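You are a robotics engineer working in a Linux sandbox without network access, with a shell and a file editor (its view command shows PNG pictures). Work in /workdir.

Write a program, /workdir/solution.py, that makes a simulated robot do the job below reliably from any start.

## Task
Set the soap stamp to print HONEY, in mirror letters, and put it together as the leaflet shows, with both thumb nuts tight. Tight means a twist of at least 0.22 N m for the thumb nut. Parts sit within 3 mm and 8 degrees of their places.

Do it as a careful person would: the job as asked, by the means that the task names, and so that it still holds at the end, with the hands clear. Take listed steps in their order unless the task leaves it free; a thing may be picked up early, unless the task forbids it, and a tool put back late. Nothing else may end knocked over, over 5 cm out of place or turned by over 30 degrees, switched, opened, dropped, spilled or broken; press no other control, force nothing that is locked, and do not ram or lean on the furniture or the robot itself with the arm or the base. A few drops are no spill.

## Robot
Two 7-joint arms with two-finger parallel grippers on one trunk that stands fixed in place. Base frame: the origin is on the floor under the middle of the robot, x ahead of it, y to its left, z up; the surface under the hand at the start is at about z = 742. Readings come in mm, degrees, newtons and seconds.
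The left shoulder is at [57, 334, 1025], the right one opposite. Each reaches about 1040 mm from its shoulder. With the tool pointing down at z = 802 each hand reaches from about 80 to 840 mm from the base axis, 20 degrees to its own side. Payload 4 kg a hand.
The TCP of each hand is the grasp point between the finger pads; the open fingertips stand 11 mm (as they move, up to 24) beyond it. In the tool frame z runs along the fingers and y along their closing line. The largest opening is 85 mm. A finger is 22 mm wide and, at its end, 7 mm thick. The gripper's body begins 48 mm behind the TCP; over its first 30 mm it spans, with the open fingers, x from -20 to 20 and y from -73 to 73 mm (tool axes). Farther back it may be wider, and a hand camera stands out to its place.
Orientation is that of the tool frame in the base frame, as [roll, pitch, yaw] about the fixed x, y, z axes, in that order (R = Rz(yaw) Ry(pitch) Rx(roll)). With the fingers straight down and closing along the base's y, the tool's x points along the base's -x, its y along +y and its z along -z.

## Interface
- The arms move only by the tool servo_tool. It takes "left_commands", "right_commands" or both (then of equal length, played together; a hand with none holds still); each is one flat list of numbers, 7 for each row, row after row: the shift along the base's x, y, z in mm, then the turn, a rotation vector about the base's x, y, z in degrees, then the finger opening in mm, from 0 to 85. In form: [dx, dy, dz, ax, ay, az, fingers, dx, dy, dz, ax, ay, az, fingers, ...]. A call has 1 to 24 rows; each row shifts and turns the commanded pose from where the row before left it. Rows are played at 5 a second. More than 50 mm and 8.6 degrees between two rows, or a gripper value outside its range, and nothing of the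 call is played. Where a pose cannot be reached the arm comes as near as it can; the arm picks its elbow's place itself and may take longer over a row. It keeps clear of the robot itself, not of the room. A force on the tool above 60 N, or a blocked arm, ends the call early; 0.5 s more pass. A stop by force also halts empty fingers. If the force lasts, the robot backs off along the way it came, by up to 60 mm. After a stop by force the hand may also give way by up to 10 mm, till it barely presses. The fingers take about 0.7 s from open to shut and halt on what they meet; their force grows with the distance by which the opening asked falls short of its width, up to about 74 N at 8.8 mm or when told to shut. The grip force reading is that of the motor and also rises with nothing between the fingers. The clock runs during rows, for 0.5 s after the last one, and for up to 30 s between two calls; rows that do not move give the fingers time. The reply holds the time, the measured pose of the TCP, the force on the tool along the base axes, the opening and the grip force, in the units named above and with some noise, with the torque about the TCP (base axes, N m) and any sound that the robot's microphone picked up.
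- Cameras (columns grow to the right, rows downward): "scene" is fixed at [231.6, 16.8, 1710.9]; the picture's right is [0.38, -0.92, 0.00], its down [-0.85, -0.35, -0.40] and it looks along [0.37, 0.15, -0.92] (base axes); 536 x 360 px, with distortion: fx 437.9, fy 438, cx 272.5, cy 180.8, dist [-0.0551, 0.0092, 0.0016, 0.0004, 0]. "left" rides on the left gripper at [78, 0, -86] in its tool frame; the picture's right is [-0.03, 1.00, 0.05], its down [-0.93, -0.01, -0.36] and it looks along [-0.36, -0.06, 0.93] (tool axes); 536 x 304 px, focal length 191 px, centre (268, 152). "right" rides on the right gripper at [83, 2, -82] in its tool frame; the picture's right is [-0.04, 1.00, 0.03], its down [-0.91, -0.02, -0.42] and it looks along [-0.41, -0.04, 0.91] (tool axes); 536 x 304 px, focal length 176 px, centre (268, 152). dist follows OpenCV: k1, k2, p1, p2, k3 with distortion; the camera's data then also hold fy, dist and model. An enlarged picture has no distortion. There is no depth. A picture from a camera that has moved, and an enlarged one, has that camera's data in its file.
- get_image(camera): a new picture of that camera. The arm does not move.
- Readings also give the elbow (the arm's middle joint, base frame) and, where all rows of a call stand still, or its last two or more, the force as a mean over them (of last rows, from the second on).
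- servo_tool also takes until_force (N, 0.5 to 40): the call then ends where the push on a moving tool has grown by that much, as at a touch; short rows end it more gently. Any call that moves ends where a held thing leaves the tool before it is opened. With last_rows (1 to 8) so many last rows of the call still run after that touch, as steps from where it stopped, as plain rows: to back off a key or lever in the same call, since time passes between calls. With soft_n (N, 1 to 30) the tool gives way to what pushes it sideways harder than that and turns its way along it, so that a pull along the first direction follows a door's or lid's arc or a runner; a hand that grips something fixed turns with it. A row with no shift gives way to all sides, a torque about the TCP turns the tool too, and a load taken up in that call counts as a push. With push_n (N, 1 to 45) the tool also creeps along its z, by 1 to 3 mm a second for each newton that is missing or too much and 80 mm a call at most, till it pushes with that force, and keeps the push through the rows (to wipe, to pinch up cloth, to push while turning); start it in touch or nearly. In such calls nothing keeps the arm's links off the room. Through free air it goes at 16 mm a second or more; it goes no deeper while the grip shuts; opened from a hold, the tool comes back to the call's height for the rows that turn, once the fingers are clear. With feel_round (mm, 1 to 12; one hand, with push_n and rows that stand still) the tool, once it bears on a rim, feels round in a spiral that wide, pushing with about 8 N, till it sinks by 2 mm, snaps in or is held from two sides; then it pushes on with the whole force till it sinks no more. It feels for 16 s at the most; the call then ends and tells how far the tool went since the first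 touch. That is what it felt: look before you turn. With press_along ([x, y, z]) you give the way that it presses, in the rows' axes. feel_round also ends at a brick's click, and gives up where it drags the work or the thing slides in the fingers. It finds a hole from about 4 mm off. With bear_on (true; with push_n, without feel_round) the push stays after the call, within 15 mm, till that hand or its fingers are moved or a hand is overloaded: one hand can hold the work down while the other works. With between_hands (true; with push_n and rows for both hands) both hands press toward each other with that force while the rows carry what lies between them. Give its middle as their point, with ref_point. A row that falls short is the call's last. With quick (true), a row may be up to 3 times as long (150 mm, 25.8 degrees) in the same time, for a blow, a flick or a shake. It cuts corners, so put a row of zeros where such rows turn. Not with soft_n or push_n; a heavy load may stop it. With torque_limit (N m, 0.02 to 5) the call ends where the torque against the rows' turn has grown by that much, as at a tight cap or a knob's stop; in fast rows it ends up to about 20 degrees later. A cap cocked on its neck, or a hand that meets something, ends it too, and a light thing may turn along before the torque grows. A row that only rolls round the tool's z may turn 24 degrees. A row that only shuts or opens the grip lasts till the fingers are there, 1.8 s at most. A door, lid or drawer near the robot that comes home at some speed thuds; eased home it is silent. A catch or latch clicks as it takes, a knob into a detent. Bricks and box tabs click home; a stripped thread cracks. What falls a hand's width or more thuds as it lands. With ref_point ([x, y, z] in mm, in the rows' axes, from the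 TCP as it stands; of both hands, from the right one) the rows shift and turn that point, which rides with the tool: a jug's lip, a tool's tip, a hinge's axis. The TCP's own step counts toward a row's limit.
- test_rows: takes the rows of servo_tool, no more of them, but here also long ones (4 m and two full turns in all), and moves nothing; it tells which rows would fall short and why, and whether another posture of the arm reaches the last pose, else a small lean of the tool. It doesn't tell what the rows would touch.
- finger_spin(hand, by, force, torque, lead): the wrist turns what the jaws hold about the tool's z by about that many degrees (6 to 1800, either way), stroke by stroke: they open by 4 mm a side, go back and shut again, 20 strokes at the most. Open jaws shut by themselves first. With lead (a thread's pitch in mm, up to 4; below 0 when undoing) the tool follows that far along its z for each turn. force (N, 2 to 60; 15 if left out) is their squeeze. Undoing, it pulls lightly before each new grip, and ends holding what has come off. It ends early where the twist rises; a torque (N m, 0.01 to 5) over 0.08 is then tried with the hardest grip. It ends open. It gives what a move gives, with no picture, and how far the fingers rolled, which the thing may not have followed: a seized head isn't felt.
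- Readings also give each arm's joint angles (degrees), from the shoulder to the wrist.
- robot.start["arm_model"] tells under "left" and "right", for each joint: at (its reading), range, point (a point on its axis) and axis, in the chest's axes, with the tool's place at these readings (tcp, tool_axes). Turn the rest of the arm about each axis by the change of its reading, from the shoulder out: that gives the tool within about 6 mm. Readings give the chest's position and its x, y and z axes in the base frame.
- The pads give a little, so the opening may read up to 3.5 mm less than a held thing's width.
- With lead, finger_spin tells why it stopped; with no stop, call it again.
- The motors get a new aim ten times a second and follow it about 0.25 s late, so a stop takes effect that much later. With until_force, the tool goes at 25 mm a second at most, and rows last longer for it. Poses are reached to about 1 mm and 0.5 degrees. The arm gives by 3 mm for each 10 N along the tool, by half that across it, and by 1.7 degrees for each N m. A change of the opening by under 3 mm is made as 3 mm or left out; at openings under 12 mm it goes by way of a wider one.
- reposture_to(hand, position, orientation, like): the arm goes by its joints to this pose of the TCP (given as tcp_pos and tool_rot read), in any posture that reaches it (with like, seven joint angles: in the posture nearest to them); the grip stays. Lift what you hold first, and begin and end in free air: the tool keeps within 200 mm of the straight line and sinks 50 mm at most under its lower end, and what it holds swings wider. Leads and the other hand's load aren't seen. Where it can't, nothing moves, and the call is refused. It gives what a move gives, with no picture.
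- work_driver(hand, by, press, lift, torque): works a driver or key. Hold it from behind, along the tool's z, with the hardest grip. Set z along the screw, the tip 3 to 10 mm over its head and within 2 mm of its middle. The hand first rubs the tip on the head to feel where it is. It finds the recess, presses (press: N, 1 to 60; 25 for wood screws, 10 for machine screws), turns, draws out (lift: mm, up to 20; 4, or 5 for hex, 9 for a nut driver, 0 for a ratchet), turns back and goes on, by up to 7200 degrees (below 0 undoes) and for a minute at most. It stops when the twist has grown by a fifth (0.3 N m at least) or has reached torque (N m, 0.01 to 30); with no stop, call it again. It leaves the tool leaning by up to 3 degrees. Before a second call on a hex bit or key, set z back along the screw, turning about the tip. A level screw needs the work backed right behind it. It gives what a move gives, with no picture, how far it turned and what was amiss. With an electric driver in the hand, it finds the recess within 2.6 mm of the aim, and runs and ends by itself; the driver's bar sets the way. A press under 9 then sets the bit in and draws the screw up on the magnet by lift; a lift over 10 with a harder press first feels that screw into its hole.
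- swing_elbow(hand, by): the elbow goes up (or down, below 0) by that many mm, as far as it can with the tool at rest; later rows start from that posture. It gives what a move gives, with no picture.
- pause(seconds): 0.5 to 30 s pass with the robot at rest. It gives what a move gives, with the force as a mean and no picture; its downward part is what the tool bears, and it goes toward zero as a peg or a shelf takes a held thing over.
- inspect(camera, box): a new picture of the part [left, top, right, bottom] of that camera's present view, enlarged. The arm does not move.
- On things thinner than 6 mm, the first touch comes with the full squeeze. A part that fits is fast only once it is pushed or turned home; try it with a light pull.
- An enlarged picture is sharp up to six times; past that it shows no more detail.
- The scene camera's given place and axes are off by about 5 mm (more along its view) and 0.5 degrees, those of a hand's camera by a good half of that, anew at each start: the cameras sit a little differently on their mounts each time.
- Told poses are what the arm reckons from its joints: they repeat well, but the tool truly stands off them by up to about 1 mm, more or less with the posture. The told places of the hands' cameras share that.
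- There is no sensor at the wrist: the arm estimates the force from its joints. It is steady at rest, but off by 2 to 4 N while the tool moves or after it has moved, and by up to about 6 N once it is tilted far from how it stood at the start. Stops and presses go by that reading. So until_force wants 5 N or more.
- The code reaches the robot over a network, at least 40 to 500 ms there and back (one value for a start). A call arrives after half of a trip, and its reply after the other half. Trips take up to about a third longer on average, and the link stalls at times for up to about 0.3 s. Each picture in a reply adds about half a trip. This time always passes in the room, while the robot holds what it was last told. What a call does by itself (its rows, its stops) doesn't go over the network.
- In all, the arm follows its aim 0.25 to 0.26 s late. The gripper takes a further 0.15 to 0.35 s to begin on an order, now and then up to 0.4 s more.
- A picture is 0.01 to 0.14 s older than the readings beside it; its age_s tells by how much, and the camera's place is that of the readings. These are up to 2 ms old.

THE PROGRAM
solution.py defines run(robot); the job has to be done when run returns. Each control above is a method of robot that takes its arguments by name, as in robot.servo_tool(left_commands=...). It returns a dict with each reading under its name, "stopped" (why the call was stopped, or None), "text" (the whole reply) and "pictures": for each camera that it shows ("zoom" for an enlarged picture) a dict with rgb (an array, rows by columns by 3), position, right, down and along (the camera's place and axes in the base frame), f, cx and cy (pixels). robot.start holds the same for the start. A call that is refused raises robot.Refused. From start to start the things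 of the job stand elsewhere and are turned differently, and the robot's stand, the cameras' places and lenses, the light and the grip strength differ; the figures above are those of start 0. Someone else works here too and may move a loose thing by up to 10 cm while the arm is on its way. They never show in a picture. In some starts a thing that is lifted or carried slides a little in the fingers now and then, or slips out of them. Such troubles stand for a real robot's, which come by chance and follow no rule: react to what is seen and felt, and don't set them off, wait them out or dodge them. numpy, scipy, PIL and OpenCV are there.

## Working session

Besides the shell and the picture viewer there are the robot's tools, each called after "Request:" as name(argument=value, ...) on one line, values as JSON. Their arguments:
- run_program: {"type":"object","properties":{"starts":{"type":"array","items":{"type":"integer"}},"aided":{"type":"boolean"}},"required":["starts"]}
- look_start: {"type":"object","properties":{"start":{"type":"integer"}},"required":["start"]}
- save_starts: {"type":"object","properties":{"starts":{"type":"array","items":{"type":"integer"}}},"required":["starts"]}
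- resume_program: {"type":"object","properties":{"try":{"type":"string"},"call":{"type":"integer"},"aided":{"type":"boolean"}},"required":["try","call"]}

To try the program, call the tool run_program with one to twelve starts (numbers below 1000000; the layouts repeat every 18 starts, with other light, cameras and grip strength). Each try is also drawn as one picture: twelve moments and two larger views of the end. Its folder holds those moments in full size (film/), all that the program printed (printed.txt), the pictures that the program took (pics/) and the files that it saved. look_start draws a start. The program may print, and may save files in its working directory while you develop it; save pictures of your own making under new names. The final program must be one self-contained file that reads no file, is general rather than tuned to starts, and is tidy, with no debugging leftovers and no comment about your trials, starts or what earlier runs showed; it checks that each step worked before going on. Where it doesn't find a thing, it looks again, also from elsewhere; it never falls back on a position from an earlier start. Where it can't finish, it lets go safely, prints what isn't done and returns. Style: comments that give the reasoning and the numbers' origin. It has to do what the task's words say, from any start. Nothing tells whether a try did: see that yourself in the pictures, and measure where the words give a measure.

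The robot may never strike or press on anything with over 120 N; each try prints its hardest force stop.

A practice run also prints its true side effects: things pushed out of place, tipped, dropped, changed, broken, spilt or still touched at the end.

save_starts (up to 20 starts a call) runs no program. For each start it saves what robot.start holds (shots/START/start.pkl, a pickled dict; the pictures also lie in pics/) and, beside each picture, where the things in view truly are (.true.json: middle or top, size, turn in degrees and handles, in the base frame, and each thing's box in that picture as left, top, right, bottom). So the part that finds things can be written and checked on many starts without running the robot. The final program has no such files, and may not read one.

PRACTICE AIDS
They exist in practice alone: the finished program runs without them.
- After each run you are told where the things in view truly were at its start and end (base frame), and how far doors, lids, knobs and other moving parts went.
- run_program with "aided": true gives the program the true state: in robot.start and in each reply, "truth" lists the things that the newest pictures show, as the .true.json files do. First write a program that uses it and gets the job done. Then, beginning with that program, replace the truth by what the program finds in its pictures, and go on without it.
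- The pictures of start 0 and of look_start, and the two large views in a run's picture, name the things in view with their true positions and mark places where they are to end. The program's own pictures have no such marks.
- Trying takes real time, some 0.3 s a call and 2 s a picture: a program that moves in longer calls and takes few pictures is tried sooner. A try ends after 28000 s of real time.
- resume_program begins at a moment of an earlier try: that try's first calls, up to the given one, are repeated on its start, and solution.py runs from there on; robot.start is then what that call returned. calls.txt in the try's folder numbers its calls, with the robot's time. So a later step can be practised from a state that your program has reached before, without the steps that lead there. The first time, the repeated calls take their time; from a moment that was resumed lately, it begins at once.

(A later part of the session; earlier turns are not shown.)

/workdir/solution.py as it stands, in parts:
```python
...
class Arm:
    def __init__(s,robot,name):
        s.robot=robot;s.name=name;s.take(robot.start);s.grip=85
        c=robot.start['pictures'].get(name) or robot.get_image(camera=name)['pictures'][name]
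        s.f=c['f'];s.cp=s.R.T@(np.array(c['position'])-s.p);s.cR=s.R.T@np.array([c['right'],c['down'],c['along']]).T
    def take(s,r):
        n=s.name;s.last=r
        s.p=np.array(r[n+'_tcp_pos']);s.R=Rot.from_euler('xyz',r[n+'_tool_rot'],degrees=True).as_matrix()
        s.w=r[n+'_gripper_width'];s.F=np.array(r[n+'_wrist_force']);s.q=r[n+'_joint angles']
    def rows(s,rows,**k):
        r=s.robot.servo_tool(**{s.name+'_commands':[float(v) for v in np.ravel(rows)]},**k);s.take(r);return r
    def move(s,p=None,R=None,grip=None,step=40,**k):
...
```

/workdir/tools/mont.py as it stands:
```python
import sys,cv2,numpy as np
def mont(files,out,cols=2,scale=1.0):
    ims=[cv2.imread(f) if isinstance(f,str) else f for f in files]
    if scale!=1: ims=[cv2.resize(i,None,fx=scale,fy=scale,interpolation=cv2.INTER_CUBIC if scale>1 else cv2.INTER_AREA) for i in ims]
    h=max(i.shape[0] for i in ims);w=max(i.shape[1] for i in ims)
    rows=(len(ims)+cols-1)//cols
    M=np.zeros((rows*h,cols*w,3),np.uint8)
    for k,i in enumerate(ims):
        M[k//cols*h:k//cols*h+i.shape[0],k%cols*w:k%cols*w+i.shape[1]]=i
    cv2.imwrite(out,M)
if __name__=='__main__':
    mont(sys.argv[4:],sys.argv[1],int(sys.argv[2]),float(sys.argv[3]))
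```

```bash
cd /workdir && df -h . | tail -1; mkdir -p src && cat > src/10_geometry.py <<'E'
import itertools

import cv2
import numpy as np
from numpy.linalg import inv, norm
from scipy import ndimage
from scipy.spatial import ConvexHull
from scipy.spatial.transform import Rotation

# ---------------------------------------------------------------------------
# Poses (4 x 4 matrices; mm and degrees)
# ---------------------------------------------------------------------------

X, Y, Z = np.eye(3)


def pose(shift=(0, 0, 0), turn=(0, 0, 0)):
    """Pose from a position and a rotation vector."""
    T = np.eye(4)
    T[:3, :3] = cv2.Rodrigues(np.radians(np.array(turn, float)))[0]
    T[:3, 3] = shift
    return T


def turned(turn):
    return pose(turn=turn)


def frame(origin, x, z):
    """Pose with the given z axis, and its x axis as near to x as can be."""
    T = pose(origin)
    y = unit(np.cross(z, x))
    T[:3, :3] = np.c_[np.cross(y, unit(z)), y, unit(z)]
    return T


def unit(v):
    return v / (norm(v, axis=-1, keepdims=True) + 1e-12)


def carry(T, points):
    return np.asarray(points, float) @ T[:3, :3].T + T[:3, 3]


def step_between(a, b):
    """Shift and turn (base axes) that lead from pose a to pose b."""
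    turn = Rotation.from_matrix(b[:3, :3] @ a[:3, :3].T).as_rotvec(degrees=True)
    return np.r_[b[:3, 3] - a[:3, 3], turn]


def stepped(T, step):
    """Pose T after a shift and a turn about its own origin (base axes)."""
    out = turned(step[3:6]) @ T
    out[:3, 3] = T[:3, 3] + step[:3]
    return out


def raised(T, height):
    return pose(Z * height) @ T


def angle(a, b):
    return np.degrees(np.arccos(np.clip(unit(a) @ unit(b), -1, 1)))


def heading(v):
    return np.degrees(np.arctan2(v[1], v[0]))


def wrap(degrees):
    return (degrees + 180) % 360 - 180


def fingers_down(position, yaw):
    """Tool pose; at yaw 0 the hand's camera is on the robot's side."""
    return pose(position, Z * yaw) @ turned(Y * 180)


E
cat > dev/x_arm.py <<'E'
import pickle,time
LOG=[]
class Arm:
    LIMITS = np.array([175, 126, 175, 145, 175, 117, 175])
    def __init__(self, robot, name):
        self.robot, self.name = robot, name
        self.side = 1 if name == "left" else -1
        model = robot.start["arm_model"][name]
        joint = np.array(model["point"])
        self.shoulder = np.r_[joint[0, :2], joint[1, 2]] + robot.start["chest position"]
        self.upper, self.fore = norm(joint[3] - joint[1]), norm(joint[5] - joint[3])
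        self.hand = norm(model["tcp"] - joint[5])
        self.opening = 85
        self.note(robot.start)
        p=robot.start['pictures'][name];self.f=p['f'];self.mount=inv(self.T)@frame(p['position'],p['right'],p['along'])
    def note(self, reply):
        self.T = pose(reply[self.name + "_tcp_pos"])
        self.T[:3, :3] = Rotation.from_euler("xyz", reply[self.name + "_tool_rot"], degrees=True).as_matrix()
        self.width = reply[self.name + "_gripper_width"]
        self.joints = np.array(reply[self.name + "_joint angles"])
        self.force = np.array(reply[self.name + "_wrist_force"])
        return reply
    def solve(self, T, swivel):
        mirror = np.diag([1.0, self.side, 1.0])
        R = mirror @ T[:3, :3] @ mirror @ np.diag([-1.0, -1, 1])
        wrist = mirror @ (T[:3, 3] - self.shoulder) - self.hand * R[:, 2]
        span = norm(wrist)
        along = (span ** 2 + self.upper ** 2 - self.fore ** 2) / (2 * span)
        if not 260 < span < self.upper + self.fore - 8:
            return None
        out = unit(np.cross(Z, wrist))
        up = np.cross(wrist / span, out)
        s = np.radians(swivel)
        elbow = wrist / span * along + np.sqrt(self.upper ** 2 - along ** 2) * (up * np.cos(s) + out * np.sin(s))
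        upper = frame(elbow, wrist, elbow)[:3, :3]
        bend = angle(elbow, wrist - elbow)
        rest = (upper @ turned(Y * bend)[:3, :3]).T @ R
        zyz = lambda M: [heading(M[:, 2]), angle(M[:, 2], Z), heading(M[2] * [-1, 1, 1])]
        return np.r_[zyz(upper), bend, zyz(rest)] * [-1, 1, 1, 1, 1, 1, 1]
    def posture(self,T):
        for sw in (15,-10,40):
            q=self.solve(T,sw)
            if q is not None and (abs(q)<self.LIMITS-[10,5,10,3,10,3,12]).all(): return q
    def swing(self,T):
        q=self.posture(T);t=self.t if hasattr(self,'t') else 0
        r=self.note(self.robot.reposture_to(hand=self.name,position=T[:3,3].tolist(),orientation=Rotation.from_matrix(T[:3,:3]).as_euler('xyz',degrees=True).tolist(),like=q.tolist()))
        print(self.name,r['t'],r['stopped'],np.round(q),np.round(self.joints-q),np.round(step_between(T,self.T),1))
    def rows(s,rows,**k):
        return s.note(s.robot.servo_tool(**{s.name+'_commands':[float(v) for v in np.ravel(rows)]},**k))
    def move(s,T,step=40,**k):
        d=step_between(s.T,T);n=int(max(1,np.ceil(norm(d[:3])/step),np.ceil(norm(d[3:])/8)))
        for i in range(0,n,24): r=s.rows([[*(d/n),s.opening]]*min(24,n-i),**k)
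        return r
    def grip(s,w):
        s.opening=w;return s.rows([[0]*6+[w]])
    def rest(s): return s.note(s.robot.pause(seconds=.5))
    def mosaic(s,left,top,nx,ny,tag,z=4):
        w,h=536//z,304//z
        P=[[s.robot.inspect(camera=s.name,box=[left+i*w,top+j*h,left+i*w+w,top+j*h+h])['pictures']['zoom'] for i in range(nx)] for j in range(ny)]
        rgb=np.vstack([np.hstack([p['rgb'] for p in r]) for r in P])
        LOG.append(dict(P[0][0],rgb=cv2.imencode('.jpg',rgb[...,::-1],[cv2.IMWRITE_JPEG_QUALITY,98,cv2.IMWRITE_JPEG_SAMPLING_FACTOR,cv2.IMWRITE_JPEG_SAMPLING_FACTOR_444])[1],tag=tag,p=s.T[:3,3],R=s.T[:3,:3],hand=s.name,q=s.joints,w=s.width,drift=P[-1][-1]['position']-P[0][0]['position']))
    def look(s,pts,tag,z=4):
        v=carry(inv(s.T@s.mount),pts);u=v[:,:2]/v[:,2:]*s.f+[268,152]
        size=np.array([536,304])//z;lo=np.maximum(u.min(0),0);hi=np.minimum(u.max(0),[536,304])
        n=np.maximum(1,np.ceil((hi-lo)/size)).astype(int)
        c=np.clip((lo+hi-n*size)/2,0,[536,304]-n*size).astype(int)
        s.mosaic(int(c[0]),int(c[1]),int(n[0]),int(n[1]),tag,z)
    def fingers(s):
        for g in (85,50,20):
            s.grip(g);s.rest()
            s.look(carry(s.T,[[11,k*(g/2+9),z] for k in (-1,1) for z in ((-28,12) if g>60 else (-17,23))]),'fing')
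        s.grip(85)
E
cat src/10_geometry.py dev/x_arm.py - > solution.py <<'E'
def run(robot):
    arms=[Arm(robot,'left'),Arm(robot,'right')]
    for A in arms: A.swing(fingers_down([280,A.side*450,1020],A.side*-90))
    for A in arms:
        A.fingers()
        for x,y in ((480,480),(680,400),(500,280),(670,200),(520,80)):
            A.swing(fingers_down([x,A.side*(y-80),1000],A.side*-90));A.rest()
            A.mosaic(67,0,3,3,'survey')
        if A.side>0:
            A.swing(fingers_down([480,100,1000],0)@turned(Y*-25));A.rest();A.mosaic(134,76,2,3,'leaflet')
        A.swing(fingers_down([280,A.side*450,1020],A.side*-90))
    pickle.dump(LOG,open('log.pkl','wb'))
E
```

```text
/dev/vda        252G  1.6G   80G   2% /
```

Request:
run_program(starts=[1], aided=true)

```text
start 1: the program ran to its end; ended at 172 s after 146 calls; force stops 0; side effects: none; picture: runs/007_start1/film.png
truly, at the start (base frame, mm): stamp base middle [670.0, 16.0, 781.0], turned 23.0 degrees; brass letter h block middle [547.0, 175.0, 760.0], turned 178.0 degrees; brass letter o block middle [768.0, 177.0, 760.0], turned -76.0 degrees; brass letter n block middle [640.0, 150.0, 767.0], turned 172.0 degrees; brass letter e block middle [809.0, 273.0, 760.0], turned -101.0 degrees; brass letter y block middle [784.0, 238.0, 767.0], turned 20.0 degrees; window clamp middle [698.0, -242.0, 775.0], turned 69.0 degrees; black spacer middle [662.0, -156.0, 764.0], turned 7.0 degrees; red bar guide middle [623.0, -186.0, 768.0], turned -58.0 degrees; black spacer middle [541.0, -243.0, 764.0], turned 130.0 degrees; red bar guide middle [619.0, -265.0, 768.0], turned -110.0 degrees; thumb nut middle [581.0, -126.0, 765.0], turned -15.0 degrees; thumb nut middle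 [610.0, -319.0, 765.0], turned 19.0 degrees; fittings board middle [642.0, -243.0, 759.0], turned -100.0 degrees; brass letter k block middle [628.0, 292.0, 776.0], turned -101.0 degrees
truly, at the end (base frame, mm): stamp base middle [670.0, 16.0, 781.0], turned 23.0 degrees; brass letter h block middle [547.0, 175.0, 760.0], turned 178.0 degrees; brass letter o block middle [768.0, 177.0, 760.0], turned -76.0 degrees; brass letter n block middle [640.0, 150.0, 767.0], turned 172.0 degrees; brass letter e block middle [809.0, 273.0, 760.0], turned -101.0 degrees; brass letter y block middle [784.0, 238.0, 767.0], turned 20.0 degrees; window clamp middle [698.0, -242.0, 775.0], turned 69.0 degrees; black spacer middle [662.0, -156.0, 764.0], turned 7.0 degrees; red bar guide middle [623.0, -186.0, 768.0], turned -58.0 degrees; black spacer middle [541.0, -243.0, 764.0], turned 130.0 degrees; red bar guide middle [619.0, -265.0, 768.0], turned -110.0 degrees; thumb nut middle [581.0, -126.0, 765.0], turned -15.0 degrees; thumb nut middle [610.0, -319.0, 765.0], turned 19.0 degrees
left 7.0 None [-143.   12. -125.  117.   10.   70.  -77.] [ 6. -0. 10. -1.  1. -1.  3.] [-0.6 -0.1  0.2 -0.2 -0.1 -0.1]
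right 18.8 None [-143.   12. -125.  117.   10.   70.  -77.] [ 6. -0. 10. -1.  1. -1.  3.] [-0.3 -0.3 -0.2  0.1 -0.2 -0. ]
left 36.8 None [-35.  21. -36.  93.  13.  70. -94.] [ 2.  1.  2. -1. -1. -0.  1.] [ 0.  -0.3 -0.1 -0.2 -0.2  0.1]
left 45.8 None [ -6.  47. -19.  44.  14.  90. -97.] [ 0.  0.  1. -1. -1. -0.  0.] [ 0.2 -0.6 -0.5 -0.1 -0.   0.2]
left 54.4 None [  -4.   25.  -31.   87.   13.   72. -119.] [ 1.  1.  2. -1. -0.  0.  1.] [ 0.  -0.1  0.3 -0.1  0.1 -0.2]
left 63.5 None [  14.   53.  -17.   33.   14.   95. -114.] [-0.  0. -0. -0.  0. -0.  0.] [ 0.2 -0.2 -0.9 -0.1 -0.1  0. ]
left 71.7 None [  25.   39.  -22.   62.   14.   82. -134.] [ 1.  0.  2. -0. -1. -0.  1.] [ 0.   0.   0.3 -0.1 -0.2  0. ]
left 90.8 None [  3.  17. -46. 106.  40.  50. 111.] [-0.  2. -0. -1.  1.  0. -1.] [-0.2 -0.1  0.1 -0.1 -0.1 -0.1]
left 105.2 None [-143.   12. -125.  117.   10.   70.  -77.] [ 6. -1. 10. -1.  0. -1.  4.] [ 0.   0.3 -0.1 -0.1 -0.1 -0.2]
right 123.4 None [-35.  21. -36.  93.  13.  70. -94.] [ 2.  1.  4. -1. -1. -0.  1.] [ 0.  -0.5 -0.5  0.3  0.1 -0.1]
right 132.3 None [ -6.  47. -19.  44.  14.  90. -97.] [ 0.  1.  1. -1. -1.  0.  1.] [-0.2  0.  -0.1  0.2  0.1  0. ]
right 140.8 None [  -4.   25.  -31.   87.   13.   72. -119.] [ 1.  1.  1. -1.  0.  0.  0.] [ 0.   0.4  0.4 -0.1 -0.1  0.1]
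right 150.1 None [  14.   53.  -17.   33.   14.   95. -114.] [ 0.  1. -0. -1.  0.  0.  0.] [ 0.1  0.4 -0.5  0.1  0.   0. ]
right 158.2 None [  25.   39.  -22.   62.   14.   82. -134.] [ 1.  0.  2. -0. -1. -0.  1.] [-0.4 -0.1  0.   0.1  0.   0. ]
right 172.2 None [-143.   12. -125.  117.   10.   70.  -77.] [ 6. -1.  9. -1.  1. -1.  3.] [ 0.5  0.3  0.3 -0.  -0.2 -0.1]
```

```bash
cd /workdir && cat > tools/showlog.py <<'E'
import sys,pickle,cv2
sys.path.insert(0,'/workdir/tools')
from mont import mont
L=pickle.load(open(sys.argv[1]+'/log.pkl','rb'))
V=[c for c in L if c['tag']==sys.argv[2]]
idx=[int(a) for a in sys.argv[5:]] or range(len(V))
print([V[i].get('drift') for i in idx])
mont([cv2.imdecode(V[i]['rgb'],1) for i in idx],'/workdir/pics/a.png',int(sys.argv[3]),float(sys.argv[4]))
E
python3 tools/showlog.py runs/007_start1 survey 1 1 1 3; du -sh runs/007_start1
```

```text
[array([0., 0., 0.]), array([ 0. ,  0. , -0.1])]
33M	runs/007_start1
```

View /workdir/pics/a.png

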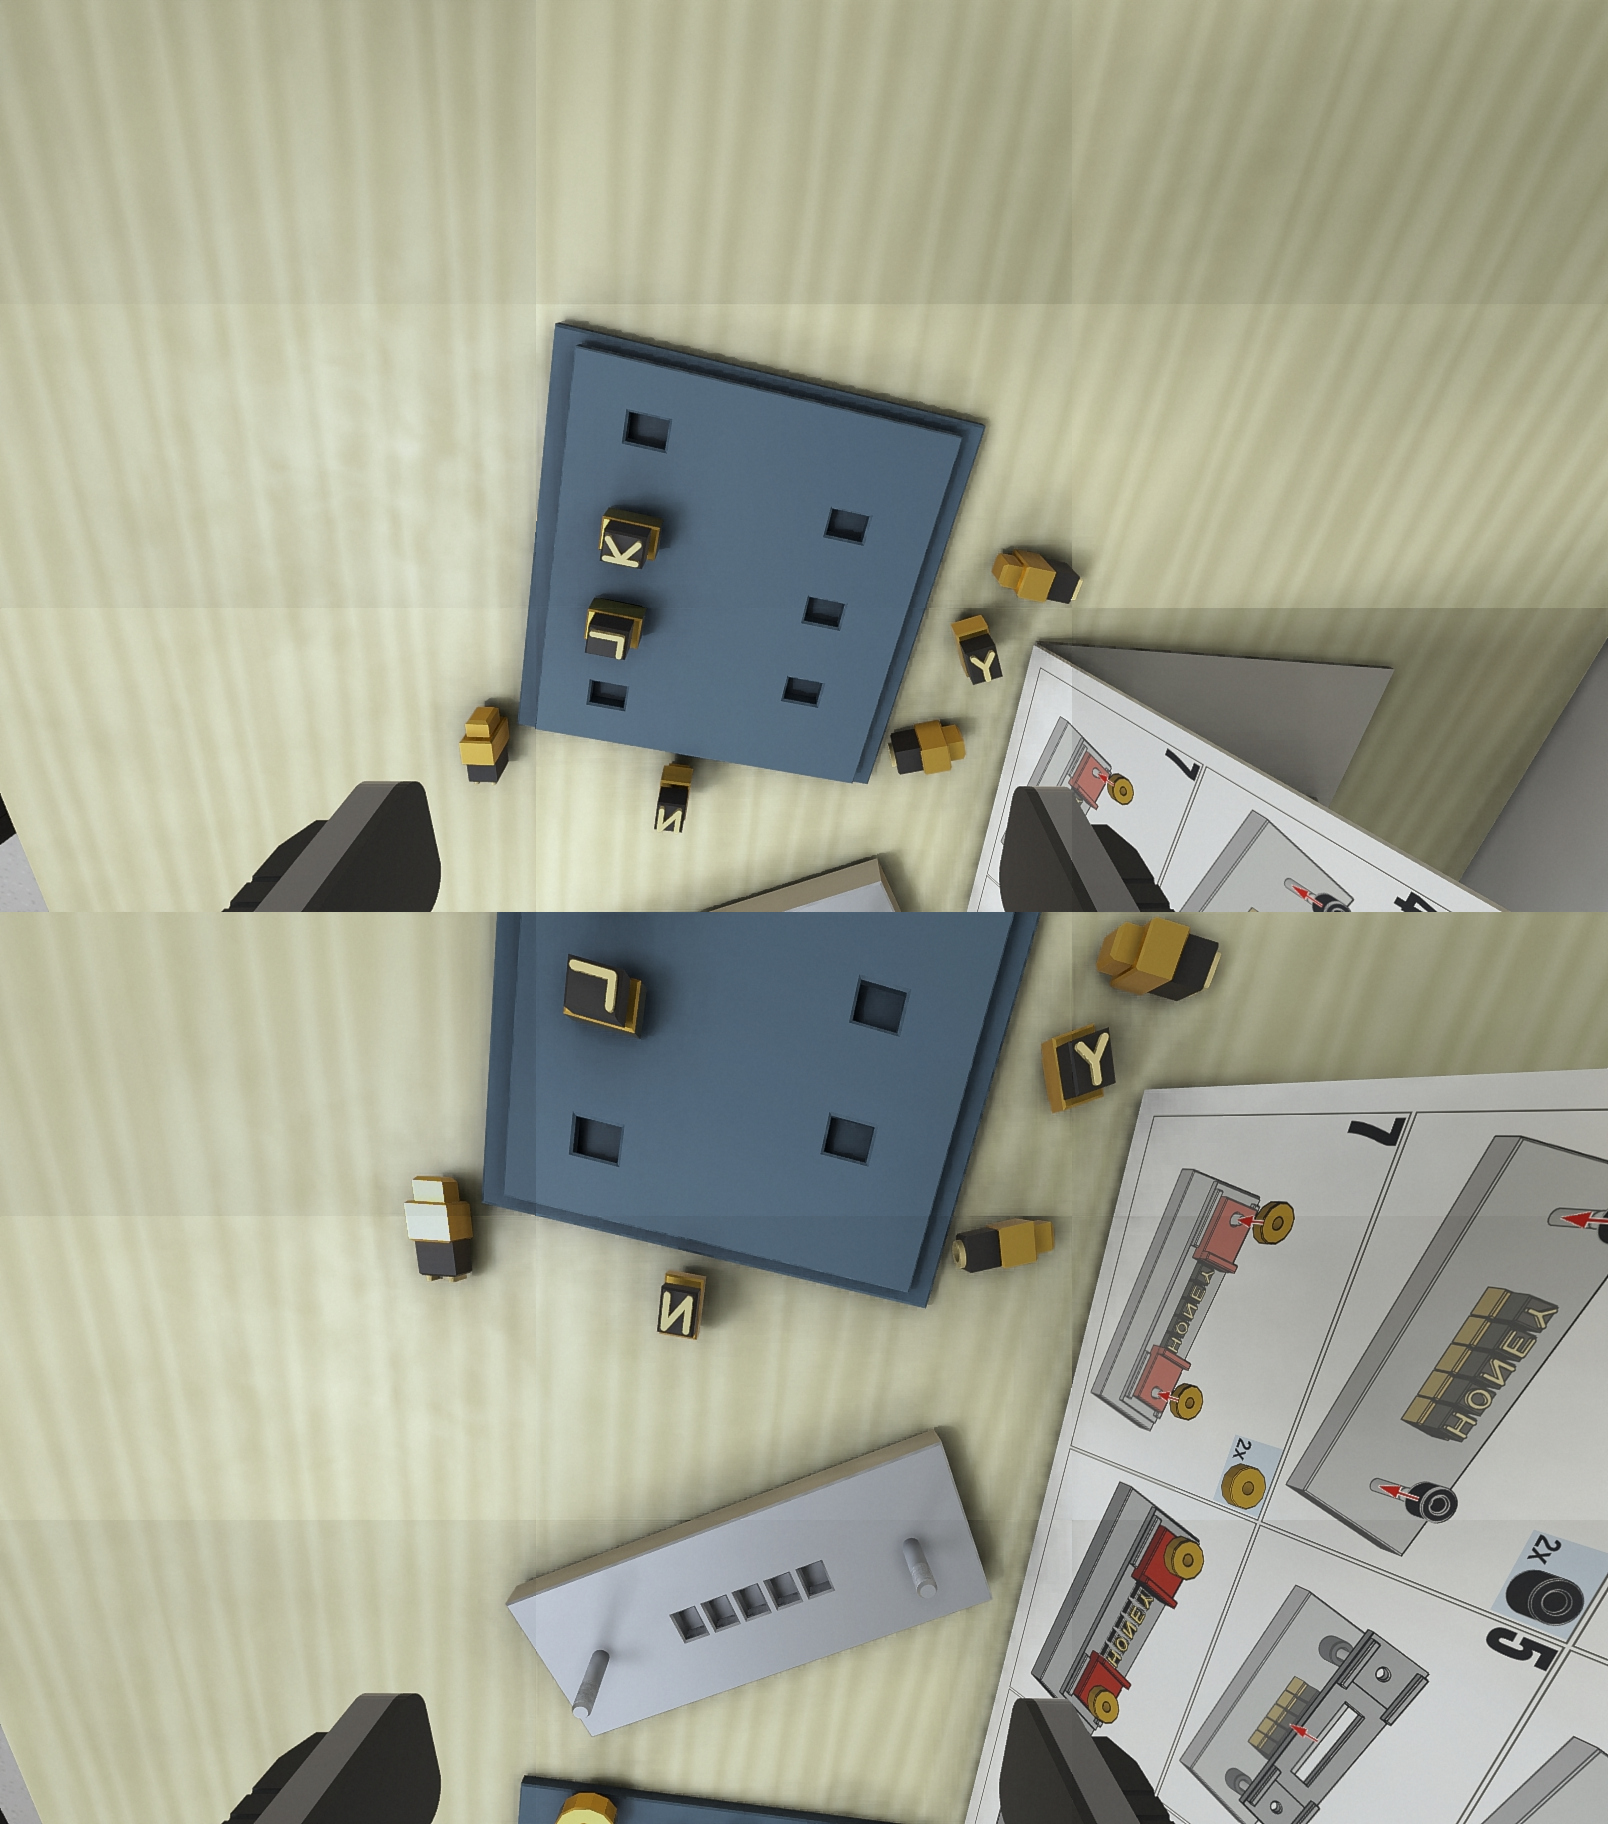

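```bash
cd /workdir && sed -i '/print(self.name,r\[.t.\]/d' dev/x_arm.py && sed -i '/print(self.name,r\[.t.\]/d; s/\[280,A.side\*450,1020\]/[440,A.side*520,1020]/' solution.py && cp solution.py dev/collect.py
```

```text
(no output)
```

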